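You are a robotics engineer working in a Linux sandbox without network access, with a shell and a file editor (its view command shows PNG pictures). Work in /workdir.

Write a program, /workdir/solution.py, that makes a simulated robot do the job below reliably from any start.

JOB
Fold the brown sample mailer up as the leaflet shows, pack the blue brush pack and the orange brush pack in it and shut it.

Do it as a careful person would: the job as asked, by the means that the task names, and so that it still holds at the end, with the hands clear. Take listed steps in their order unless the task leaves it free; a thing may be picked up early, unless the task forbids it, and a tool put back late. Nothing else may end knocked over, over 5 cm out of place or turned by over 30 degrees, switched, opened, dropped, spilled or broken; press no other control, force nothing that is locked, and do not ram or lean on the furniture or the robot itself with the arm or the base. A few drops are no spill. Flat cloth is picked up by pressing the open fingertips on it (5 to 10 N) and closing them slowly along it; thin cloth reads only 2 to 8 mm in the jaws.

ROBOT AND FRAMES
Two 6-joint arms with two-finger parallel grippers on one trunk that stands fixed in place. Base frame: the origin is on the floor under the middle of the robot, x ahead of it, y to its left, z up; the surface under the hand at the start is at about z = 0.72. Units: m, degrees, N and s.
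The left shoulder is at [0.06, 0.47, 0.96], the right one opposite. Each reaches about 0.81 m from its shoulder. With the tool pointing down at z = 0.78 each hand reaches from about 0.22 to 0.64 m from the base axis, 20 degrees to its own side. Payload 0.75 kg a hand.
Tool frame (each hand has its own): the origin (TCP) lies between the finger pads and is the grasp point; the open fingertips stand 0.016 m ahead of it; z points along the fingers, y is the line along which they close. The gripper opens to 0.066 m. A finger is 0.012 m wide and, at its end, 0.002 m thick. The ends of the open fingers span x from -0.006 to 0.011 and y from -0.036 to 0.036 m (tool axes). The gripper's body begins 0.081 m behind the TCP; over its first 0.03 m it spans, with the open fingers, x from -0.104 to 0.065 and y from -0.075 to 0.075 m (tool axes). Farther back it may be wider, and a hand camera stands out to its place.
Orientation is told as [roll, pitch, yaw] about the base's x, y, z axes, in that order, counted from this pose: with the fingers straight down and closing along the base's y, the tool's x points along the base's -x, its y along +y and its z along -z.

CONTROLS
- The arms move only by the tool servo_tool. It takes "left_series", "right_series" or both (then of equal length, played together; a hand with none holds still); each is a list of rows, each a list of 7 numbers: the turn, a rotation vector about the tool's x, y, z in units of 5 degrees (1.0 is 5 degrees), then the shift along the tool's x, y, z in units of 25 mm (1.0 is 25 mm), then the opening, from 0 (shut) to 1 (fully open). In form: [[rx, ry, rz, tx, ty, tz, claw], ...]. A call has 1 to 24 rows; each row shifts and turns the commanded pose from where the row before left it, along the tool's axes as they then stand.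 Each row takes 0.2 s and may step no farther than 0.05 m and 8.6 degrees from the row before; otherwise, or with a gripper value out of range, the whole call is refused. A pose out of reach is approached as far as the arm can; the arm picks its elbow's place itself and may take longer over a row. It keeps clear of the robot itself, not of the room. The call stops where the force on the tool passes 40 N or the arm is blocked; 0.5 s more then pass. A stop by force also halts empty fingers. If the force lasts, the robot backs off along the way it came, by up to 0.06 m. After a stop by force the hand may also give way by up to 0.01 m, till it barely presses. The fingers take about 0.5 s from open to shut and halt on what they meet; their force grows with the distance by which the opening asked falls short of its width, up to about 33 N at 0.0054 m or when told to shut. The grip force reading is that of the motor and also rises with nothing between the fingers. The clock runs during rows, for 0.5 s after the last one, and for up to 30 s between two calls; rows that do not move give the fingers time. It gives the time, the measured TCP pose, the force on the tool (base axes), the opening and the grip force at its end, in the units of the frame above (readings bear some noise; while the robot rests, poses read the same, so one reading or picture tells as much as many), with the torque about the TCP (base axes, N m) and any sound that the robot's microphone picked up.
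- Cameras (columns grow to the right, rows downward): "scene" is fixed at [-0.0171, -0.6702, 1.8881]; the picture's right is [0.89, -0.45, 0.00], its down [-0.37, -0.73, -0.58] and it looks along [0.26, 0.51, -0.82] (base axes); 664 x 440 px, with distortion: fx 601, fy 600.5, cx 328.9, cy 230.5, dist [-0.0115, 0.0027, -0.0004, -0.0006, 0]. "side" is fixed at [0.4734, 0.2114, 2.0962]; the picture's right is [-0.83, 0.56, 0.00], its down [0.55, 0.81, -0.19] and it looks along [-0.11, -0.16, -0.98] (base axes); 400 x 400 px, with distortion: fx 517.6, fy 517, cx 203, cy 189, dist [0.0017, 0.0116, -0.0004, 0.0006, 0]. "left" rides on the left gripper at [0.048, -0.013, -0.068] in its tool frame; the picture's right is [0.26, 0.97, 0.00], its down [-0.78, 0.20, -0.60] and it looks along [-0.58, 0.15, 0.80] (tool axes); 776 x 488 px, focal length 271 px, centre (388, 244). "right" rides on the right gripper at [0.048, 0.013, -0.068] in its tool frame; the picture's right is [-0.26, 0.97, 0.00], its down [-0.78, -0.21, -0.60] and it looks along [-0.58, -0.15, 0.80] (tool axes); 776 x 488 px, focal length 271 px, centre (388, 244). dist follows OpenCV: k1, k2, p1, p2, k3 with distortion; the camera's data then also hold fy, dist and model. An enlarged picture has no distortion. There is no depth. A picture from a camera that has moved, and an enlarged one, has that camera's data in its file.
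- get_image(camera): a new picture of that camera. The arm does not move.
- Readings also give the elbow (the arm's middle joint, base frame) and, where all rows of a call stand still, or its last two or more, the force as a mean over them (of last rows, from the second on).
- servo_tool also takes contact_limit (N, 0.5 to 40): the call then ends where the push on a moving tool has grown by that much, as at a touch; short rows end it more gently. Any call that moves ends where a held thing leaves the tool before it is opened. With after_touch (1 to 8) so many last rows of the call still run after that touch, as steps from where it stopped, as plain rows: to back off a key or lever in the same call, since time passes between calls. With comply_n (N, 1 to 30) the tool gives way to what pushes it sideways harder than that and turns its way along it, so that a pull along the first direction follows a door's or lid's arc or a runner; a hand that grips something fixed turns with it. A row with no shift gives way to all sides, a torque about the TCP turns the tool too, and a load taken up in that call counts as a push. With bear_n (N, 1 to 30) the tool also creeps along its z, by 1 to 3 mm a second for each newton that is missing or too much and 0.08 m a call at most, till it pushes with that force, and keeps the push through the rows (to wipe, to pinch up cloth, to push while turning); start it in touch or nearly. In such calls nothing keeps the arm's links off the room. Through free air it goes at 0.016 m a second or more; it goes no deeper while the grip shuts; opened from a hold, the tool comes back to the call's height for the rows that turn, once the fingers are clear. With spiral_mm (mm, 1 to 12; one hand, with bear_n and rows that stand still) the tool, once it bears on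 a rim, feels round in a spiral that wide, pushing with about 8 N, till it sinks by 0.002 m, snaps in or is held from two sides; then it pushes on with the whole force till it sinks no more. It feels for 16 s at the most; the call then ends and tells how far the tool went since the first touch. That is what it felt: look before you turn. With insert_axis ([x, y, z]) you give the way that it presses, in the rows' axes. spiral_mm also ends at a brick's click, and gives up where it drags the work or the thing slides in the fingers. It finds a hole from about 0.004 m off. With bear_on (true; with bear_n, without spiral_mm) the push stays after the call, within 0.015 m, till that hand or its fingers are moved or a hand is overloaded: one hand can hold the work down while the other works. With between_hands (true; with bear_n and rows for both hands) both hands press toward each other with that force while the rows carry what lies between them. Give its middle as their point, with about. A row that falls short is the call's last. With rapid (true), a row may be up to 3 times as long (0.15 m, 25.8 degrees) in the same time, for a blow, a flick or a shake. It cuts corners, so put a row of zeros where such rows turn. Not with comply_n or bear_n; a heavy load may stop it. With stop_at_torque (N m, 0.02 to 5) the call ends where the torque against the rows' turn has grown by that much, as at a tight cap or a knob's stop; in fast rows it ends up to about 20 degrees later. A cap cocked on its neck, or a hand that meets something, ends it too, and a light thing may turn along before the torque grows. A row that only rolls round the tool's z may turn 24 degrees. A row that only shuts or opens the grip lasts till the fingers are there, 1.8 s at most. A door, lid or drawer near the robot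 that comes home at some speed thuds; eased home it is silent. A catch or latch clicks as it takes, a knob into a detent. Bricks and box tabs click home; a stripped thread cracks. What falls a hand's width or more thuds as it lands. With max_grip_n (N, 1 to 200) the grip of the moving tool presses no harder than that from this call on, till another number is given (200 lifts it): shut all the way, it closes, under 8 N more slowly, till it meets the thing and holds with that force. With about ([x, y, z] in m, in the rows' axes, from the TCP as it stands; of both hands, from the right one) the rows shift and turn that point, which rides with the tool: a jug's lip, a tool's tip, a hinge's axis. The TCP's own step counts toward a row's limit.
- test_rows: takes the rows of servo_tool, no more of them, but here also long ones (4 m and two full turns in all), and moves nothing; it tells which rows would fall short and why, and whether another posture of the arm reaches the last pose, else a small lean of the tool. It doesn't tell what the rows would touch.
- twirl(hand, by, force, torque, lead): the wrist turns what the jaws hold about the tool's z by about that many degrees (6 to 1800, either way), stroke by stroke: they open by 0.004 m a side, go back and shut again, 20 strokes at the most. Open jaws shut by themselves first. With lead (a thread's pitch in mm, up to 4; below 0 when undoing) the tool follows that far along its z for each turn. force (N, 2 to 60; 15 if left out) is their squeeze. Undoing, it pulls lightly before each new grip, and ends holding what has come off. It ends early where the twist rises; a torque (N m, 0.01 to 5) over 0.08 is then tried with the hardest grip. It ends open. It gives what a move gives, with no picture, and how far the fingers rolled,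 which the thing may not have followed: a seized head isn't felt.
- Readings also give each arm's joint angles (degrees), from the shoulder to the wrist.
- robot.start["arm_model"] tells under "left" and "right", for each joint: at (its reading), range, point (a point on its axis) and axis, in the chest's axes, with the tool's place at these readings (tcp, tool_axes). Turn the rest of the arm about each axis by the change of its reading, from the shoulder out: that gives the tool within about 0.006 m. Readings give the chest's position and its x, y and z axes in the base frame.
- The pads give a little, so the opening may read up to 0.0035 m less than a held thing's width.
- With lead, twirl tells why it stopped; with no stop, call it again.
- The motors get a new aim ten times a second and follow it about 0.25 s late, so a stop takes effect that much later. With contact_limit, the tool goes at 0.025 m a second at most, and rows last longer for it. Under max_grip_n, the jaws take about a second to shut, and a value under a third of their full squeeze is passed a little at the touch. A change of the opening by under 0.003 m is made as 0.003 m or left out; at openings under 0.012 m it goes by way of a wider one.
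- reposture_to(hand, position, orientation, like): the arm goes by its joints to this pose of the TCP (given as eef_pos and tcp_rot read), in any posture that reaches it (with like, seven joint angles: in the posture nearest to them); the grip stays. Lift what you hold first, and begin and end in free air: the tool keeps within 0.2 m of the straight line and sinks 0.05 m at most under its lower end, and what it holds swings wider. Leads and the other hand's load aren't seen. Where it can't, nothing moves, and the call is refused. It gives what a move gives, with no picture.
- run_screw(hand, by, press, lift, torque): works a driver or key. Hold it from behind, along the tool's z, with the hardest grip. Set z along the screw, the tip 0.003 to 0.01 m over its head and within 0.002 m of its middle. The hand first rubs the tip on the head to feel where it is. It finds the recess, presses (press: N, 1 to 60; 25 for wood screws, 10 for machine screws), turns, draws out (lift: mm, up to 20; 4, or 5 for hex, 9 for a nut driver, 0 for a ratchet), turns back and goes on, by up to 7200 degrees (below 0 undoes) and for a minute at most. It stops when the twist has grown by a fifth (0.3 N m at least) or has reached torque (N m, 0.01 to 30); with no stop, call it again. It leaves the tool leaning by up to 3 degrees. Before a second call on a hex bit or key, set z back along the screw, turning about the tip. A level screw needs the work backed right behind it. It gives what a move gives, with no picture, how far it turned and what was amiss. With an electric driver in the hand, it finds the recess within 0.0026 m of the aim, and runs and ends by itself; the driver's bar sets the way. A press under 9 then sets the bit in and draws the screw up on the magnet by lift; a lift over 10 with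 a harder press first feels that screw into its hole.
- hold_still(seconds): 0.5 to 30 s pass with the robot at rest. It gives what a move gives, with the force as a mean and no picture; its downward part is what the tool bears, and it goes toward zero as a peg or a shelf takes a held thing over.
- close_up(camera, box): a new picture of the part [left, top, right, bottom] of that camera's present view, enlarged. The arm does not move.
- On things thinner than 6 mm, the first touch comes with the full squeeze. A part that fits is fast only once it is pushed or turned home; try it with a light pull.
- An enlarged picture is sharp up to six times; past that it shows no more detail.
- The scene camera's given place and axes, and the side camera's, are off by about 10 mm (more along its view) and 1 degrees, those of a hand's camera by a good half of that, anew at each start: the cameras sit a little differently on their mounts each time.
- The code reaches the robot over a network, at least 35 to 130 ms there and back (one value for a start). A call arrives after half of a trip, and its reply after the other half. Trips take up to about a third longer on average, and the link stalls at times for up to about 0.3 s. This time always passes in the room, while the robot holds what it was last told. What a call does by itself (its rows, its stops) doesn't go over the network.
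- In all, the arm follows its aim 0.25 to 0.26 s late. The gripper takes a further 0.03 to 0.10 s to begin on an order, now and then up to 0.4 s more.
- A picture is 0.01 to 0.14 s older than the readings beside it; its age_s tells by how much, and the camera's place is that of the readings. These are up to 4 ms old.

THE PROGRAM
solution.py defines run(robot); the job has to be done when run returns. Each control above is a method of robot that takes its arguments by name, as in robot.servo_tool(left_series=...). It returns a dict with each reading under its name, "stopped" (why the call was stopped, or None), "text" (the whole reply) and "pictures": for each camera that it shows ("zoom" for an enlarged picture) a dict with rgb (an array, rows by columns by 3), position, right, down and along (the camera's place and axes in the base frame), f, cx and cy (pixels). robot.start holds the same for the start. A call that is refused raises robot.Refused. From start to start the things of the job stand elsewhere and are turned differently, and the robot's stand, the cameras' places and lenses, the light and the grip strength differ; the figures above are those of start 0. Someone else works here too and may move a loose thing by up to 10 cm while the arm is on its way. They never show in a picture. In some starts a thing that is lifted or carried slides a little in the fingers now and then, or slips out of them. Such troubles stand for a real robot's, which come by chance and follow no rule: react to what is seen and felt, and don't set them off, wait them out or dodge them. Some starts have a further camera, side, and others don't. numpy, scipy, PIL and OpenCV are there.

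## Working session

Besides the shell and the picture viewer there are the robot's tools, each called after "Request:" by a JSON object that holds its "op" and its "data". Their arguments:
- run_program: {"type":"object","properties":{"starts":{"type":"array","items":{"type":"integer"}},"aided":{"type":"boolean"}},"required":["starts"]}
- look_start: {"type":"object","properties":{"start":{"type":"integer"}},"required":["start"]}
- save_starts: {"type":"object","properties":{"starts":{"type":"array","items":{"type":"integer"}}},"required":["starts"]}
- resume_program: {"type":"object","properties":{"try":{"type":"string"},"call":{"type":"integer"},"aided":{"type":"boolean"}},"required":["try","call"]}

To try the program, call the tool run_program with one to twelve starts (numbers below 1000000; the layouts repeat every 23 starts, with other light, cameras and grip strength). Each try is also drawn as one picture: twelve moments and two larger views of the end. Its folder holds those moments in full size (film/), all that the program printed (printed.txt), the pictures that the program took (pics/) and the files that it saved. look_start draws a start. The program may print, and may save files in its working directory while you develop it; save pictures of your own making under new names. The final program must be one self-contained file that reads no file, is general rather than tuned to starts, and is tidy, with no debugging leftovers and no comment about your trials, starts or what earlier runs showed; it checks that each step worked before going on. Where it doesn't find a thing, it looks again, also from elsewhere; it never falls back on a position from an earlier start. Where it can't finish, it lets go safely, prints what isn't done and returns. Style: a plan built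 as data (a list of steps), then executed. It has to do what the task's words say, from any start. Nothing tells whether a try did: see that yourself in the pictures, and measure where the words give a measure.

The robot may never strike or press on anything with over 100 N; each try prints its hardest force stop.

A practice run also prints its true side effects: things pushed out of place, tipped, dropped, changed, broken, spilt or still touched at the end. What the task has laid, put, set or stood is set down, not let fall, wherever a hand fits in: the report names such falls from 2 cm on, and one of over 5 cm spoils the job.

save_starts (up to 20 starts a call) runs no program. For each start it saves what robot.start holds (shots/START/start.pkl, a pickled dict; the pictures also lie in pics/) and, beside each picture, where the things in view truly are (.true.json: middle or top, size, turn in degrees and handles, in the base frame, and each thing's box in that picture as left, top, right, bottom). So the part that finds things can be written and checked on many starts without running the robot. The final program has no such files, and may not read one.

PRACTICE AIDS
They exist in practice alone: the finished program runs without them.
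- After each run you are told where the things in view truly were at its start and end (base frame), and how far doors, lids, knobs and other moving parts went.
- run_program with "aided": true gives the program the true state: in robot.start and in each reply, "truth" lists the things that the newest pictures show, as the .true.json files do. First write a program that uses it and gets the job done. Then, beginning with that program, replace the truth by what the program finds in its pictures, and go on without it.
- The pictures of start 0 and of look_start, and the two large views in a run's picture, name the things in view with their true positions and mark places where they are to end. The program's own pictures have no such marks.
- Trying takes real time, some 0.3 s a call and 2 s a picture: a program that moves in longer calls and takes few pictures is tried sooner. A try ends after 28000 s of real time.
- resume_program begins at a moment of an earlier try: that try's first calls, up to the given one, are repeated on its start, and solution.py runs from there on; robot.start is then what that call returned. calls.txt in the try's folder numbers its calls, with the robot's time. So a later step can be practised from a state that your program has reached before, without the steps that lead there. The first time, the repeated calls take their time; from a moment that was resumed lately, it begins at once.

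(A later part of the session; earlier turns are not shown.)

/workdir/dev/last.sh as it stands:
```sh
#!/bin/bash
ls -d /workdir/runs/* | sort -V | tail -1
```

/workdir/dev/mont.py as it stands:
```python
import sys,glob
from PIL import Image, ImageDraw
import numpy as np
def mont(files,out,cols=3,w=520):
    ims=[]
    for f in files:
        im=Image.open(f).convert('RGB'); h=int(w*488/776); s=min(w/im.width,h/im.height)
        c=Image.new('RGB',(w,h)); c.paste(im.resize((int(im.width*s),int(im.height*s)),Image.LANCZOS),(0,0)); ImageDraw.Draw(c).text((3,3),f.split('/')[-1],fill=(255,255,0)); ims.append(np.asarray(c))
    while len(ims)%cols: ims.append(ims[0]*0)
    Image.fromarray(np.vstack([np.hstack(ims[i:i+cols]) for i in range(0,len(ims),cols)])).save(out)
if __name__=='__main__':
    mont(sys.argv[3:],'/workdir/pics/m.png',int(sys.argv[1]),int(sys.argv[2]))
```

Request:
{"op": "run_program", "data": {"starts": [5], "aided": true}}

```text
start 5: the program ran to its end; ended at 41 s after 38 calls; force stops 0; side effects: mailer is still touched; picture: runs/012_start5/film.png
truly, at the start (base frame, m): brown sample mailer middle [0.321, 0.132, 0.721], turned -107.0 degrees; blue brush pack middle [0.418, -0.19, 0.733], turned 144.0 degrees; brown sample mailer inside top [0.325, 0.131, 0.723], turned -107.0 degrees; orange brush pack middle [0.465, -0.126, 0.733], turned 144.0 degrees; brown sample mailer left back ear middle [0.432, 0.216, 0.721], turned to 0.0 degrees (shut 90.0, open 0.0); brown sample mailer back wall middle [0.401, 0.108, 0.721], turned to -0.0 degrees (shut 90.0, open 0.0); brown sample mailer left outer wall middle [0.358, 0.252, 0.721], turned to -0.0 degrees (shut 90.0, open 0.0); brown sample mailer left lid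 wing middle [0.509, 0.185, 0.721], turned to 0.0 degrees (shut 90.0, open 0.0); brown sample mailer left wall top middle [0.368, 0.285, 0.721], turned to -0.0 degrees (shut 90.0, open 0.0); brown sample mailer lid middle [0.478, 0.084, 0.721], turned to -0.0 degrees (shut 90.0, open 0.0); brown sample mailer left inner wall middle [0.378, 0.318, 0.721], turned to -0.0 degrees (shut 90.0, open 0.0); brown sample mailer left front ear middle [0.276, 0.264, 0.721], turned to -0.0 degrees (shut 90.0, open 0.0); brown sample mailer right inner wall middle [0.265, -0.053, 0.721], turned to -0.0 degrees (shut 90.0, open 0.0); brown sample mailer front wall middle [0.242, 0.157, 0.721], turned to 0.0 degrees (shut 90.0, open 0.0); black sample tray middle [0.441, -0.158, 0.724], turned 54.0 degrees; brown sample mailer right wall top middle [0.275, -0.021, 0.721], turned to -0.0 degrees (shut 90.0, open 0.0)
truly, at the end (base frame, m): brown sample mailer middle [0.319, 0.115, 0.721], turned -107.0 degrees; blue brush pack middle [0.418, -0.202, 0.733], turned 145.0 degrees; brown sample mailer inside top [0.323, 0.113, 0.723], turned -107.0 degrees; orange brush pack middle [0.463, -0.136, 0.733], turned 145.0 degrees; brown sample mailer back wall middle [0.399, 0.091, 0.722], turned to 0.0 degrees (shut 90.0, open 0.0); brown sample mailer front wall middle [0.24, 0.138, 0.722], turned to 0.2 degrees (shut 90.0, open 0.0); brown sample mailer right outer wall middle [0.284, -0.005, 0.722], turned to 0.1 degrees (shut 90.0, open 0.0); brown sample mailer right back ear middle [0.365, -0.017, 0.722], turned to 0.0 degrees (shut 90.0, open 0.0); brown sample mailer right front ear middle [0.209, 0.03, 0.722], turned to 0.1 degrees (shut 90.0, open 0.0); brown sample mailer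 right wall top middle [0.274, -0.039, 0.722], turned to -0.0 degrees (shut 90.0, open 0.0); brown sample mailer left outer wall middle [0.355, 0.234, 0.722], turned to 0.1 degrees (shut 90.0, open 0.0); brown sample mailer left back ear middle [0.43, 0.199, 0.722], turned to 0.2 degrees (shut 90.0, open 0.0); brown sample mailer left front ear middle [0.273, 0.246, 0.722], turned to 0.0 degrees (shut 90.0, open 0.0); brown sample mailer lid middle [0.477, 0.068, 0.722], turned to -0.0 degrees (shut 90.0, open 0.0); brown sample mailer right inner wall middle [0.264, -0.071, 0.722], turned to -0.0 degrees (shut 90.0, open 0.0); brown sample mailer left inner wall middle [0.375, 0.3, 0.728], turned to 13.1 degrees (shut 90.0, open 0.0)
truly, parts that move: brown sample mailer left back ear turns from 90 (shut) to 0 (open) degrees: 0 at the start, 0 to 0.2 on the way, 0.2 at the end; brown sample mailer back wall turns from 90 (shut) to 0 (open) degrees: -0 at the start, -0 to 0.1 on the way, 0 at the end; brown sample mailer left outer wall turns from 90 (shut) to 0 (open) degrees: -0 at the start, -0 to 0.2 on the way, 0.1 at the end; brown sample mailer left lid wing turns from 90 (shut) to 0 (open) degrees: 0 at the start, 0 to 0 on the way, 0 at the end; brown sample mailer left wall top turns from 90 (shut) to 0 (open) degrees: -0 at the start, -1.3 to 12.9 on the way, -1.3 at the end; brown sample mailer lid turns from 90 (shut) to 0 (open) degrees: -0 at the start, -0.1 to -0 on the way, -0 at the end; brown sample mailer left inner wall turns from 90 (shut) to 0 (open) degrees: -0 at the start, -0 to 16.7 on the way, 13.1 at the end; brown sample mailer left front ear turns from 90 (shut) to 0 (open) degrees: -0 at the start, -0 to -0 on the way, 0 at the end
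[0.3 1.2 0.6] [0.1 2.9 5.1]
    settle [('left', array([-0.5, -0.5, -1. ])), ('right', array([ 0.3, -0.1,  0.2]))]
    settle [('left', array([ 0.1, -0.4, -0.3]))]
4 r tip [ -0.9 -38.5   5. ] F [-0.4 -2.   2.3] w 0.0 l tip [  2.3 234.6   5.4] F [-0.1 -0.1  1.3] w 65.9
0 r tip [ -1.1 -36.5   4.7] F [ 0.4 -3.3  5. ] w 0.0 l tip [  1.8 234.1   2.9] F [-4.   1.8  5.5] w 65.6
-3 r tip [ -0.7 -35.1   4.7] F [ 0.1 -4.7  7.2] w 0.0 l tip [  1.9 234.1   2.7] F [-6.3  2.6 14.4] w 64.6
-6 r tip [ -0.4 -34.2   4.5] F [ 0.4 -4.7  8.3] w 0.0 l tip [  1.9 234.1   2.7] F [-7.7  1.9 14.2] w 64.6
-9 r tip [ -0.3 -32.7   4.3] F [-1.2 -5.8 10.2] w 0.0 l tip [  1.9 234.1   2.7] F [-7.   1.3 13.8] w 64.6
1 down |  | m [0. 5. 1.] -107.0 0
2 down |  | m [0. 5. 1.] -107.0 0
225 l tip [  4.1 231.3   2.9] F [1.6 7.2 5. ] w 65.9
3 in |  | m [0. 5. 1.] -107.0 0
220 l tip [  6.2 230.7   3.1] F [ 1.5 11.9  6.1] w 65.9
4 in |  | m [1. 6. 1.] -107.0 0
215 l tip [  7.4 229.5   3. ] F [ 1.4 13.7  5.6] w 65.9
5 in |  | m [1. 3. 1.] -108.0 0
205 l tip [  8.8 225.2   3. ] F [ 0.3 19.5  6.9] w 65.9
6 in |  | m [ 2. -0.  1.] -108.0 0
195 l tip [ 10.2 215.4   3.3] F [ 2.6 18.8  0.4] w 65.9
7 in |  | m [  3. -11.   1.] -108.0 0
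[  0. 187.  34.] l tip [  5.9 198.4  36.9] F [ 2.1 11.7  2.8] w 65.9
8 up | liw=17 lwt=13 | m [  3. -18.   1.] -107.0 0
[  0. 170.  64.] l tip [ -0.1 168.9  64.2] F [ 2.5  0.1 -3.3] w 65.9
9 up | liw=13 lwt=-1 | m [  3. -18.   1.] -107.0 0
[  0. 143.  87.] l tip [ -0.7 142.3  85.3] F [ 3.2  0.5 -2. ] w 65.9
10 up | liw=13 lwt=-1 | m [  3. -18.   1.] -107.0 0
[  0. 110.  98.] l tip [ -2.2 109.9  97.1] F [ 3.2  0.2 -2.3] w 65.9
11 up | liw=13 lwt=-1 | m [  3. -18.   1.] -107.0 0
[ 0. 76. 98.] l tip [  2.4  76.  100.3] F [-1.1  1.5 -0.5] w 65.9
12 up | liw=13 lwt=-1 | m [  3. -18.   1.] -107.0 0
[ 0. 43. 87.] l tip [ 1.6 44.1 87.7] F [-2.   1.3  1.1] w 65.9
13 up | liw=13 lwt=-1 | m [  3. -18.   1.] -107.0 0
14 rel | liw=13 lwt=-1 | m [  3. -18.   1.] -107.0 0
15 rel | liw=13 lwt=-1 | m [  3. -17.   1.] -107.0 0
```

```bash
cd /workdir; D=$(dev/last.sh); head -20 $D/printed.txt; python3 dev/mont.py 4 400 $D/v*.jpg
```

```text
[0.3 1.2 0.6] [0.1 2.9 5.1]
    settle [('left', array([-0.5, -0.5, -1. ])), ('right', array([ 0.3, -0.1,  0.2]))]
    settle [('left', array([ 0.1, -0.4, -0.3]))]
4 r tip [ -0.9 -38.5   5. ] F [-0.4 -2.   2.3] w 0.0 l tip [  2.3 234.6   5.4] F [-0.1 -0.1  1.3] w 65.9
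0 r tip [ -1.1 -36.5   4.7] F [ 0.4 -3.3  5. ] w 0.0 l tip [  1.8 234.1   2.9] F [-4.   1.8  5.5] w 65.6
-3 r tip [ -0.7 -35.1   4.7] F [ 0.1 -4.7  7.2] w 0.0 l tip [  1.9 234.1   2.7] F [-6.3  2.6 14.4] w 64.6
-6 r tip [ -0.4 -34.2   4.5] F [ 0.4 -4.7  8.3] w 0.0 l tip [  1.9 234.1   2.7] F [-7.7  1.9 14.2] w 64.6
-9 r tip [ -0.3 -32.7   4.3] F [-1.2 -5.8 10.2] w 0.0 l tip [  1.9 234.1   2.7] F [-7.   1.3 13.8] w 64.6
1 down |  | m [0. 5. 1.] -107.0 0
2 down |  | m [0. 5. 1.] -107.0 0
225 l tip [  4.1 231.3   2.9] F [1.6 7.2 5. ] w 65.9
3 in |  | m [0. 5. 1.] -107.0 0
220 l tip [  6.2 230.7   3.1] F [ 1.5 11.9  6.1] w 65.9
4 in |  | m [1. 6. 1.] -107.0 0
215 l tip [  7.4 229.5   3. ] F [ 1.4 13.7  5.6] w 65.9
5 in |  | m [1. 3. 1.] -108.0 0
205 l tip [  8.8 225.2   3. ] F [ 0.3 19.5  6.9] w 65.9
6 in |  | m [ 2. -0.  1.] -108.0 0
195 l tip [ 10.2 215.4   3.3] F [ 2.6 18.8  0.4] w 65.9
7 in |  | m [  3. -11.   1.] -108.0 0
```

View /workdir/pics/m.png

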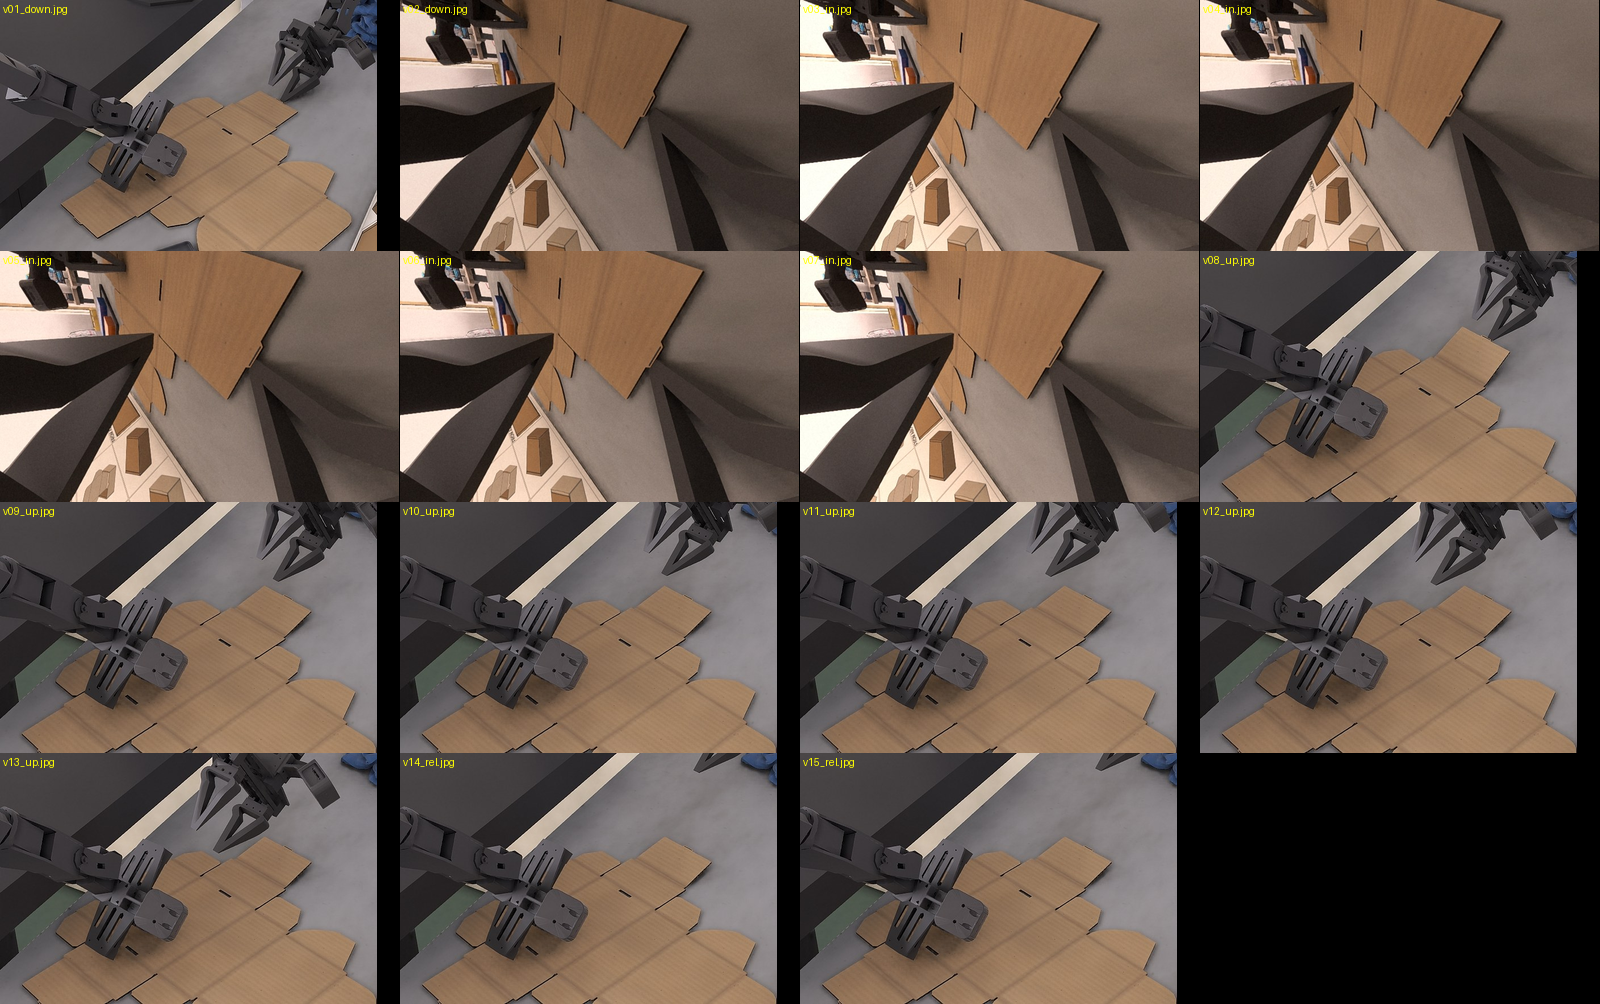

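```bash
cd /workdir; ls; ls dev; wc -l dev/*.py; cat dev/lib0.py dev/kin.py dev/motion.py
```

```text
dev
pics
runs
shots
show.py
solution.py
start0
CAL.pkl
cal.pkl
cals.py
e1.py
e2.py
e3.py
e4.py
e5.py
e6.py
e7.py
e8.py
flatfit.py
g.py
geo.py
kin.py
last.sh
lay.py
lib0.py
lib1.py
mk.sh
model.py
mont.py
motion.py
rect.py
rect2.py
t.py
t2.py
t3.py
true_poses.npy
    1 dev/cals.py
   17 dev/e1.py
   19 dev/e2.py
   13 dev/e3.py
   14 dev/e4.py
    6 dev/e5.py
   29 dev/e6.py
   18 dev/e7.py
   16 dev/e8.py
   42 dev/flatfit.py
   17 dev/g.py
   33 dev/geo.py
   24 dev/kin.py
   22 dev/lay.py
   53 dev/lib0.py
   30 dev/lib1.py
   66 dev/model.py
   12 dev/mont.py
   95 dev/motion.py
   20 dev/rect.py
   48 dev/rect2.py
   21 dev/t.py
   20 dev/t2.py
   21 dev/t3.py
  657 total
import numpy as np, json, pickle, cv2
from scipy.spatial.transform import Rotation as Rot
from PIL import Image
np.set_printoptions(precision=4,suppress=True,linewidth=160)
R0=np.diag([-1.,1.,-1.])
def rpy2R(r): return Rot.from_euler('xyz',r,degrees=True).as_matrix()@R0
def R2rpy(R): return Rot.from_matrix(R@R0).as_euler('xyz',degrees=True)
def rv(R): return Rot.from_matrix(R).as_rotvec()
def ex(v): return Rot.from_rotvec(v).as_matrix()
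def unit(v): v=np.asarray(v,float); return v/np.linalg.norm(v)
def odd(r):
    for l in r['text'].split('\n'):
        if not l.startswith(('left_','right_','clock','chest','left joints allow','right joints allow')): print('  !',l)
class Bot:
    def __init__(s,robot):
        s.r=robot; s.last=robot.start; s.cmd={}; s.claw={}
        for h in ('left','right'):
            s.cmd[h]=s.pose(h); s.claw[h]=min(1,s.last[h+'_grip_width']/0.066)
    def pose(s,h): return np.array(s.last[h+'_eef_pos']),rpy2R(s.last[h+'_tcp_rot'])
    def rows(s,h,wps,step=0.03,ang=7):
        p,R=s.cmd[h]; c=s.claw[h]; out=[]
        for w in wps:
            p1=p if w[0] is None else np.array(w[0],float); R1=R if w[1] is None else w[1]; c1=c if len(w)<3 or w[2] is None else w[2]
            d=rv(R.T@R1); n=int(max(1,np.ceil(np.linalg.norm(p1-p)/step),np.ceil(np.degrees(np.linalg.norm(d))/ang)))
            dp=(p1-p)/n
            for i in range(n):
                out.append(list(np.degrees(d/n)/5)+list(R.T@dp/0.025)+[c1]); R=R@ex(d/n); p=p+dp
            c=c1
        s.cmd[h]=(p,R); s.claw[h]=c
        return out
    def go(s,left=None,right=None,step=0.03,ang=7,**kw):
        ser={h:s.rows(h,w,step,ang) for h,w in (('left',left),('right',right)) if w}
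        n=max(len(v) for v in ser.values())
        for h,v in ser.items(): v+= [[0]*6+[v[-1][6]]]*(n-len(v))
        for i in range(0,n,24):
            s.last=s.r.servo_tool(**{h+'_series':[[float(x) for x in r] for r in v[i:i+24]] for h,v in ser.items()},**kw)
            odd(s.last)
            if 'out of reach' in s.last['text']: raise RuntimeError('short')
            if s.last['stopped']: break
        return s.last
    def err(s,h):
        p,R=s.pose(h); pc,Rc=s.cmd[h]
        return 'err mm %s deg %s F %s'%(np.round((p-pc)*1000,1),np.round(np.degrees(rv(R@Rc.T)),1),s.last[h+'_wrist_force'])
def proj(pic,P):
    d=np.asarray(P)-pic['position']; z=d@pic['along']
    return np.stack([pic['cx']+pic['f']*(d@pic['right'])/z,pic['cy']+pic['f']*(d@pic['down'])/z],-1)
def zoom_at(robot,cam,P,half):
    pic=robot.start['pictures'][cam]; u=proj(pic,P); h,w=pic['rgb'].shape[:2]
    r=half*pic['f']/((P-pic['position'])@pic['along']); ry=r*h/w
    cx=np.clip(u[0],r,w-r); cy=np.clip(u[1],ry,h-ry)
    return robot.close_up(camera=cam,box=[int(cx-r),int(cy-ry),int(cx+r),int(cy+ry)])
def frame(z,y):
    z=unit(z); y=unit(y-z*(np.dot(y,z))); return np.stack([np.cross(y,z),y,z],1)
UP,FORE,HAND=np.hypot(.3,.06),.3,.1997
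BEND=np.degrees(np.arctan2(.06,.3))
def ik(h,p,R):
    """joint angles (6) as read, for the wrist-down posture; None if out of reach"""
    sg=1 if h=='left' else -1
    w=np.asarray(p)-HAND*R[:,2]-[.06,.47*sg,.96]
    az=np.arctan2(w[1],w[0]); r=np.hypot(w[0],w[1]); d=np.hypot(r,w[2])
    c=(d*d-UP*UP-FORE*FORE)/(2*UP*FORE)
    if abs(c)>1: return None
    e=np.arccos(c); a=np.arctan2(r,w[2])-np.arctan2(FORE*np.sin(e),UP+FORE*np.cos(e))
    F=ex([0,0,az])@ex([0,a+e,0])   # z along the forearm
    Q=F.T@R
    q6=np.arccos(np.clip(Q[2,2],-1,1)); q5=np.arctan2(Q[1,2],Q[0,2]); q7=np.arctan2(Q[2,1],-Q[2,0])
    return np.array([-sg*np.degrees(az),np.degrees(a)-BEND,np.degrees(e)+BEND,-sg*np.degrees(q5),np.degrees(q6),-np.degrees(q7)*sg])
def fk(h,q,full=False):
    sg=1 if h=='left' else -1; a=np.radians(q); p=np.array([.06,.47*sg,.96]); R=np.eye(3); J=[]
    for ax,ang,off in (((0,0,-sg),a[0],(0,0,0)),((0,1,0),a[1],(.06,0,.3)),((0,1,0),a[2],(0,0,.3)),((0,0,-sg),a[3],(0,0,0)),((0,1,0),a[4],(0,0,HAND)),((0,0,-sg),a[5],(0,0,0))):
        J.append((p,R@ax)); R=R@ex(np.array(ax)*ang); p=p+R@off
    return (p,R,J) if full else (p,R)
def gravity(h,q):
    """torque of gravity about each joint"""
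    p,R,J=fk(h,q,True); sh,el,wr=J[1][0],J[2][0],J[4][0]
    mass=[(0.79,sh+(el-sh)*0.68,1),(0.32,el+(wr-el)*0.35,2),(0.41,el+(wr-el)*0.84,3),(0.115,wr+R[:,2]*0.047,4),(0.6,p+R@[-0.012,0,-0.095],5)]
    return np.array([sum(m*np.cross(c-o,[0,0,-9.81])@ax for m,c,k in mass if k>=j) for j,(o,ax) in enumerate(J)])
SAG=np.array([0,0.19,0.14,0.3,0.6,0]); LEAN=np.array([0.06,0,0,0,0,0.12]); PLAY=np.array([0.2,0.98,0.5,0.22,0.27,0.27])
MOUNT={'left':(np.array([0.0475,-0.0126,-0.0687]),ex([-0.5440,-0.4179,1.2643])),'right':(np.array([0.0475,0.0126,-0.0674]),ex([-0.4483,-0.5819,1.7593]))}
class Short(Exception): pass
class Arm:
    def __init__(s,h): s.h=h; s.cal=np.zeros(12); s.side=np.zeros(6); s.bias=np.zeros(6)
    def read(s,r):
        h=s.h; s.rp,s.rR=np.array(r[h+'_eef_pos']),rpy2R(r[h+'_tcp_rot']); s.q=ik(h,s.rp,s.rR)
        s.width=r[h+'_grip_width']; s.force=np.array(r[h+'_wrist_force']); s.torque=np.array(r[h+'_wrist_torque'])
    @property
    def pose(s): return fk(s.h,s.q+s.cal[:6])
    def camera(s):
        p,R=s.pose; return R@ex(s.cal[6:9])@MOUNT[s.h][1],p+R@(MOUNT[s.h][0]+s.cal[9:12])
    def joints(s,p,R):
        q=ik(s.h,p,R)
        if q is None: raise Short('out of reach')
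        return q-s.cal[:6]
    def order(s,q,side): return q-SAG*gravity(s.h,q)-LEAN+PLAY*side+s.bias
class Rig:
    def __init__(s,robot):
        s.r=robot; s.arm={h:Arm(h) for h in ('left','right')}; s.T={}; s.n=0; s.trace=[]; s.take(robot.start)
        for a in s.arm.values(): a.claw=min(1,a.width/0.066); a.goal=a.pose; a.qg=a.q.copy(); a.cmd=(a.rp,a.rR)
    def take(s,r):
        s.last=r
        for a in s.arm.values(): a.read(r)
        s.upd(r); odd(r)
    def sync(s,h,p,R):
        a=s.arm[h]; q=a.joints(p,R); pc,Rc=fk(h,a.order(q,0))
        s.take(s.r.reposture_to(hand=h,position=pc.tolist(),orientation=R2rpy(Rc).tolist(),like=[*q[:2],0,*q[2:]]))
        a.cmd=(pc,Rc); a.goal=(p,R); a.qg=q; a.side=np.zeros(6)
    def send(s,orders,**kw):
        """orders: hand -> list of (joint order, claw)"""
        ser={}
        for h,lst in orders.items():
            a=s.arm[h]; p,R=a.cmd; ser[h]=[]
            for q,c in lst:
                p1,R1=fk(h,q); ser[h].append([*np.degrees(rv(R.T@R1))/5,*R.T@(p1-p)/0.025,c]); p,R=p1,R1
            a.cmd=(p,R); a.claw=c; a.qc=q
        n=max(map(len,ser.values()))
        for v in ser.values(): v+=[[0]*6+[v[-1][6]]]*(n-len(v))
        for i in range(0,n,24):
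            s.take(s.r.servo_tool(**{h+'_series':np.array(v[i:i+24],float).tolist() for h,v in ser.items()},**kw))
            if s.last['stopped'] or 'out of reach' in s.last['text']: raise Short(s.last['stopped'])
    def move(s,step=0.02,ang=5,joint=False,**paths):
        orders={}
        for h,wps in paths.items():
            a=s.arm[h]; p,R=a.goal; c=a.claw; qs=[]; cs=[]; q=a.qg
            for w in wps:
                p1=p if w[0] is None else np.array(w[0],float); R1=R if w[1] is None else w[1]; c1=c if len(w)<3 or w[2] is None else w[2]
                d=rv(R.T@R1); q1=a.joints(p1,R1)
                n=int(max(1,np.ceil(np.linalg.norm(p1-p)/step),np.ceil(np.degrees(np.linalg.norm(d))/ang),np.ceil(abs(q1-q).max()/ang) if joint else 1))
                for u in np.arange(1,n+1)/n:
                    qs.append(q+(q1-q)*u if joint else a.joints(p+(p1-p)*u,R@ex(d*u))); cs.append(c+(c1-c)*u)
                p,R,c,q=p1,R1,c1,q1
            a.goal=(p,R); at=a.qg; a.qg=q; orders[h]=[]
            for q,c in zip(qs,cs):
                a.side=np.clip(a.side+(q-at)/0.08,-1,1); at=q; orders[h].append((a.order(q,a.side),c))
        s.send(orders)
    def settle(s,*hands,tol=0.0012,tries=4):
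        for _ in range(tries):
            orders={}
            for h in hands:
                a=s.arm[h]; e=a.qg-a.q
                if np.linalg.norm(a.pose[0]-a.goal[0])<tol: continue
                want=np.where(abs(e)>0.06,np.sign(e),a.side)
                a.bias+=np.where((abs(e)>0.06)&(want==a.side),e*0.8,0); a.side=want
                orders[h]=[(a.order(a.qg,a.side),a.claw)]*2
            if not orders: break
            s.send(orders)
            if s.verbose: print('    settle',[(h,s.miss(h)) for h in orders])
    verbose=False
    def miss(s,h): a=s.arm[h]; return ((a.pose[0]-a.goal[0])@s.M*1000).round(1)
    # ---- development aids
    def upd(s,r):
        for t in r.get('truth') or []: s.T[t['name'].replace('brown sample mailer','').strip()]=t
    def mframe(s):
        m=s.T['']; s.M=ex([0,0,np.radians(m['yaw']+90)]); s.c=np.array(m['centre'][:2]+[0.72])
    def W(s,x,y,z): return s.c+s.M@np.array([x,y,z])/1000
    def O(s,z,y): return s.M@frame(np.array(z,float),np.array(y,float))
    def tip(s,P,R,claw,side=0): return (s.W(*P)-R@np.array([0.004,side*claw*0.033,0.016]),R,claw)
    def tipnow(s,h,side=0):
        a=s.arm[h]; p,R=a.pose; return ((p+R@np.array([0.004,side*a.width/2,0.016])-s.c)@s.M*1000).round(1)
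    def st(s,h,side=0): a=s.arm[h]; return '%s tip %s F %s w %.1f'%(h[0],s.tipnow(h,side),(a.force@s.M).round(1),a.width*1000)
    def angles(s):
        return ' '.join('%s=%.0f'%(''.join(w[0] for w in k.split()) if ' ' in k else k,t['now']) for k,t in sorted(s.T.items()) if 'now' in t and abs(t['now'])>0.5)
    def shot(s,tag,cam='scene',half=0.2,at=(0,0,40)):
        if cam in('scene','side'):
            s.r.start['pictures']=s.r.start.get('pictures') or {}
            if cam not in s.r.start['pictures']: s.r.start['pictures'][cam]=s.r.get_image(camera=cam)['pictures'][cam]
            r=zoom_at(s.r,cam,s.W(*at),half)
        else: r=s.r.get_image(camera=cam)
        s.upd(r); pic=r['pictures'].get('zoom') or r['pictures'][cam]; s.n+=1
        Image.fromarray(pic['rgb']).save('v%02d_%s.jpg'%(s.n,tag),quality=88)
        m=s.T['']; print(s.n,tag,'|',s.angles(),'| m',((np.array(m['centre'])-s.c)@s.M*1000).round(),m['yaw'],m['tilt']); return pic
def tilt(az,t):
    az,t=np.radians([az,t]); return np.array([np.cos(az)*np.sin(t),np.sin(az)*np.sin(t),-np.cos(t)])
```

```bash
cd /workdir; cat dev/model.py dev/flatfit.py dev/e8.py dev/cals.py dev/mk.sh; ls start0/pics shots/5 shots/5/pics
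```

```text
from scipy.ndimage import map_coordinates, gaussian_filter1d
THICK=0.0027
def _mirror(half): return half+[(x,-y) for x,y in half[::-1]]
def _panels():
    """name -> (parent, hinge point, hinge axis, outline); mm, on the flat blank"""
    P={'floor':(None,(0,0),(0,1),_mirror([(-51.5,93.3),(51.5,93.3)])),
       'front':('floor',(-51.5,0),(0,1),_mirror([(-51.5,90),(-113.9,90),(-113.9,11.5),(-108,10),(-103.5,4.5)])),
       'back':('floor',(51.5,0),(0,-1),_mirror([(51.5,90),(114.5,90)])),
       'lid':('back',(114.5,0),(0,-1),_mirror([(114.5,82),(214.1,82)])),
       'tuck':('lid',(214.1,0),(0,-1),_mirror([(214.1,78.6),(251,78.6),(259,77),(265.5,72.5),(270.3,66),(272,58)]))}
    for n,s in (('L',1),('R',-1)):
        def add(name,parent,y,pts): P[name+n]=(parent,(0,s*y),(s,0),[(a,s*b) for a,b in pts])
        ear=[(54.8,90),(54.8,134),(58.8,138),(96.5,138),(111,113),(112.6,90)]
        add('fear','front',90,[(-a,b) for a,b in ear]); add('bear','back',90,ear)
        add('wing','lid',82,[(117.5,82),(118.5,91),(122,101),(128,111),(136,119.5),(147,128.5),(160,137),(189.3,137),(209,82)])
        add('outer','floor',93.3,[(-52.9,93.3),(52.9,93.3),(52.9,156.3),(-52.9,156.3)])
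        add('top','outer'+n,156.3,[(-48.8,156.3),(48.8,156.3),(48.6,163),(-48.6,163)])
        add('inner','top'+n,163,[(-48.6,163),(48.6,163),(46,224.8),(10,224.8),(8.5,227.8),(-8.5,227.8),(-10,224.8),(-46,224.8)])
    return P
PANELS=_panels(); NAMES=list(PANELS); HINGES=NAMES[1:]
def rot(axis,a):
    x,y,z=axis; K=np.array([[0,-z,y],[z,0,-x],[-y,x,0.]]); return np.eye(3)+np.sin(a)*K+(1-np.cos(a))*K@K
def panel_frames(ang):
    """rotation and shift that take each panel's flat points (mid plane z=0) to the mailer's frame"""
    Rs,ts={},{}
    for n,(par,h,ax,_) in PANELS.items():
        if par is None: Rs[n],ts[n]=np.eye(3),np.array([0,0,THICK/2]); continue
        r=rot((*ax,0),np.radians(ang.get(n,0))); h=np.array([*h,0])/1000
        Rs[n]=Rs[par]@r; ts[n]=ts[par]+Rs[par]@(h-r@h)
    return np.array([Rs[n] for n in NAMES]),np.array([ts[n] for n in NAMES])
def _samples(step=5.):
    S=[]; masks=np.zeros((len(NAMES),420,480),np.uint8)
    for i,n in enumerate(NAMES):
        poly=np.array(PANELS[n][3],float)
        cv2.fillPoly(masks[i],[np.round((poly[:,::-1]+[240,130])*16).astype(np.int32)],1,shift=4)
        sgn=np.sign(np.sum(poly[:,0]*np.roll(poly[:,1],-1)-poly[:,1]*np.roll(poly[:,0],-1)))
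        loops=[(poly,sgn)]
        if n=='floor': loops+=[(np.array([(-10.9,s*87.7-2.1),(10.9,s*87.7-2.1),(10.9,s*87.7+2.1),(-10.9,s*87.7+2.1)]),-1) for s in (1,-1)]
        for pl,sg in loops:
            for a,b in zip(pl,np.roll(pl,-1,0)):
                L=np.linalg.norm(b-a); d=(b-a)/L; k=max(1,int(round(L/step)))
                for u in (np.arange(k)+.5)/k:
                    p=a+u*(b-a); hinge=-1
                    for j,m in enumerate(NAMES):
                        par,h,ax,o=PANELS[m]
                        if par and (m==n or par==n) and abs(d@ax)>.999 and abs((p-h)@[ax[1],ax[0]])<.2 and sg==sgn and pl is poly:
                            along=np.array(o)@ax
                            if along.min()<p@ax<along.max(): hinge=j
                    S.append((i,*p,*d,sg*d[1],-sg*d[0],hinge))
    S=np.array(S); z=np.zeros((len(S),1))
    return S[:,0].astype(int),np.hstack([S[:,1:3]/1000,z]),np.hstack([S[:,3:5],z]),np.hstack([S[:,5:7],z]),S[:,7].astype(int),masks
S_PANEL,S_POINT,S_DIR,S_OUT,S_HINGE,MASKS=_samples()
def hidden(P,eye,Rs,ts,own,slack=0.002):
    """which points are hidden from the eye by a panel"""
    out=np.zeros(len(P),bool); far=np.linalg.norm(P-eye,axis=1)
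    for i in range(len(NAMES)):
        e=(eye-ts[i])@Rs[i]; q=(P-ts[i])@Rs[i]
        with np.errstate(all='ignore'): u=e[2]/(e[2]-q[:,2])
        ok=(u>0)&((1-u)*far>slack)&(own!=i)
        h=np.round((e+np.where(ok,u,0)[:,None]*(q-e))[:,:2]*1000+[130,240]).astype(int)
        ok&=(h>=0).all(1)&(h<[420,480]).all(1)
        out[ok]|=MASKS[i,h[ok,0],h[ok,1]]>0
    return out
def brownness(rgb):
    g=cv2.GaussianBlur(rgb.astype(np.float32),(0,0),0.7)
    return g
from scipy.optimize import least_squares
def camR(pic): return np.stack([pic['right'],pic['down'],pic['along']],1)
def pj(pic,Rc,pc,P):
    d=(P-pc)@Rc; z=np.maximum(d[...,2],1e-3)
    return np.stack([pic['cx']+pic['f']*d[...,0]/z,pic['cy']+pic['f']*d[...,1]/z],-1)
def fit_cam(pic,M,c,ang={},x0=None,widths=(30,16,8,4,3),draw=None):
    """camera pose (world) from a known mailer state"""
    Rs,ts=panel_frames(ang); Rc0=camR(pic); pc0=np.array(pic['position']); x=np.zeros(6) if x0 is None else x0.copy()
    g=cv2.GaussianBlur(pic['rgb'].astype(np.float32),(0,0),0.7); H,Wd=g.shape[:2]
    ch=g[...,0]-1.25*g[...,2]
    lvl=np.percentile(ch[ch>12],50) if (ch>12).sum()>100 else 40
    pose=lambda x:(ex(x[:3])@Rc0,pc0+x[3:])
    for w in widths:
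        Rc,pc=pose(x); eye=(pc-c)@M
        Rn=Rs[S_PANEL]; mid=np.einsum('nij,nj->ni',Rn,S_POINT)+ts[S_PANEL]
        side=np.sign(((eye-mid)*Rn[:,:,2]).sum(1)); P=mid+Rn[:,:,2]*side[:,None]*THICK/2
        D=np.einsum('nij,nj->ni',Rn,S_DIR); O=np.einsum('nij,nj->ni',Rn,S_OUT)
        ok=(S_HINGE<0)&~hidden(P,eye,Rs,ts,S_PANEL)
        ok&=~hidden(P+O*0.003+(P+O*0.003-eye)*3,eye,Rs,ts,S_PANEL)|(S_PANEL==0)
        Pw=P@M.T+c; uv=pj(pic,Rc,pc,Pw); d=pj(pic,Rc,pc,Pw+D@M.T*0.001)-uv; d/=np.linalg.norm(d,axis=1)[:,None]+1e-9
        n=np.stack([d[:,1],-d[:,0]],1); n*=np.sign(((pj(pic,Rc,pc,Pw+O@M.T*0.001)-uv)*n).sum(1))[:,None]
        ok&=((Pw-pc)@Rc[:,2]>0.02)&(uv>3).all(1)&(uv<[Wd-4,H-4]).all(1)
        Pw,uv,n,d=Pw[ok],uv[ok],n[ok],d[ok]
        t=np.arange(-w-3,w+3.1,0.5); Q=uv[:,None,None]+t[None,:,None,None]*n[:,None,None]+np.array([-1.5,0,1.5])[None,None,:,None]*d[:,None,None]
        Q=Q.reshape(len(uv),-1,2).astype(np.float32)
        pr=cv2.remap(ch,Q[...,0],Q[...,1],cv2.INTER_LINEAR,borderMode=cv2.BORDER_REPLICATE).reshape(len(uv),-1,3).mean(2)/lvl
        gr=-gaussian_filter1d(pr,1.5,axis=1,order=1)[:,6:-6]*5; tt=t[6:-6]
        i=np.argmax(gr*np.exp(-.5*(tt/w)**2),1); k=np.arange(len(i)); s=gr[k,i]
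        im,ip=np.maximum(i-1,0),np.minimum(i+1,len(tt)-1); sub=np.clip(.5*(gr[k,im]-gr[k,ip])/(gr[k,im]-2*s+gr[k,ip]-1e-9),-1,1)*.5
        good=s>0.35
        if w>6:
            far=uv+n*(tt[i]+9)[:,None]; v=cv2.remap(g[...,2],far[:,None,0].astype(np.float32),far[:,None,1].astype(np.float32),cv2.INTER_LINEAR)[:,0]
            good&=v>0.8*np.median(g[...,2][ch>0.7*lvl])
        tg=(uv+n*(tt[i]+sub)[:,None])[good]; Pg,ng=Pw[good],n[good]
        f=lambda x:np.r_[((pj(pic,*pose(x),Pg)-tg)*ng).sum(1),x[:3]/0.1,x[3:]/0.02]
        r=least_squares(f,x,loss='cauchy',f_scale=max(w/6,0.5),x_scale=[.01]*3+[.002]*3); x=r.x
    res=r.fun[:-6]; cov=np.linalg.inv(r.jac.T@r.jac)
    if draw is not None:
        im=pic['rgb'].copy()
        for u in pj(pic,*pose(x),Pw): cv2.circle(im,tuple(np.round(u).astype(int)),1,(0,255,0),-1)
        draw.append(im)
    return x,dict(n=int((abs(res)<1).sum()),tot=len(Pw),rms=float(np.median(abs(res))),cov=cov,pose=pose(x))
def run(robot):
    b=Rig(robot); b.mframe(); b.verbose=True
    for h in b.arm: b.arm[h].cal=np.array(CALS[5,h])
    Rr=b.O(tilt(80,40),(0,1,0)); Rl=b.O(tilt(-90,52),(0,1,0))
    b.sync('left',*b.tip((0,245,120),Rl,1,1)[:2]); b.sync('right',*b.tip((0,-40,120),Rr,0)[:2])
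    b.move(right=[b.tip((0,-40,12),Rr,0)],left=[b.tip((0,235,10),Rl,1,1)]); print(b.miss('left'),b.miss('right')); b.settle('left','right')
    for z in (4,0,-3,-6,-9):
        b.move(right=[b.tip((0,-40,z),Rr,0)],left=[b.tip((0,235,max(z,-3)),Rl,1,1)]); print(z,b.st('right'),b.st('left',1))
    b.shot('down',half=0.3); b.shot('down','left')
    for y in (225,220,215,205,195):
        b.move(left=[b.tip((0,y,-3),Rl,1,1)],step=0.005); print(y,b.st('left',1)); b.shot('in','left')
    for a in (20,40,60,80,100,120):
        r=100; P=(0,93+r*np.cos(np.radians(a)),r*np.sin(np.radians(a)))
        b.move(left=[b.tip(P,Rl,1,1)],step=0.01); print(np.round(P),b.st('left',1)); b.shot('up',half=0.25)
    b.move(left=[b.tip((0,200,150),Rl,1,1)],step=0.01); b.shot('rel',half=0.25)
    robot.hold_still(seconds=10); b.shot('rel',half=0.25)
CALS={(12, 'left'): [0.64291, -0.44892, 0.71352, -0.03708, -1.92841, 3.8656, 0.00476, -0.00387, -0.00184, 0.00107, 0.00089, 0.00836], (12, 'right'): [-0.45535, -0.17394, 0.36214, 1.06087, 0.12699, -4.70003, 0.00423, -0.00906, -0.00199, -0.00729, -0.00011, -0.00015], (5, 'left'): [-1.65361, -0.60588, 0.71905, 4.22791, 0.03518, -1.44491, 0.00488, -0.00478, 0.00103, -0.00382, -0.0012, 0.00452], (5, 'right'): [0.03326, -0.1796, 0.1668, 0.66021, -0.24314, -0.78544, -0.00452, 0.00409, -0.00042, 0.01063, 0.00093, -0.01477]}
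#!/bin/bash
cd /workdir/dev; cat "$@" > /workdir/solution.py
shots/5:
pics
start.pkl

shots/5/pics:
000_left.json
000_left.png
000_left.true.json
000_right.json
000_right.png
000_right.true.json
000_scene.json
000_scene.png
000_scene.true.json
000_side.json
000_side.png
000_side.true.json

start0/pics:
000_left.json
000_left.png
000_right.json
000_right.png
000_scene.json
000_scene.png
000_side.json
000_side.png
```

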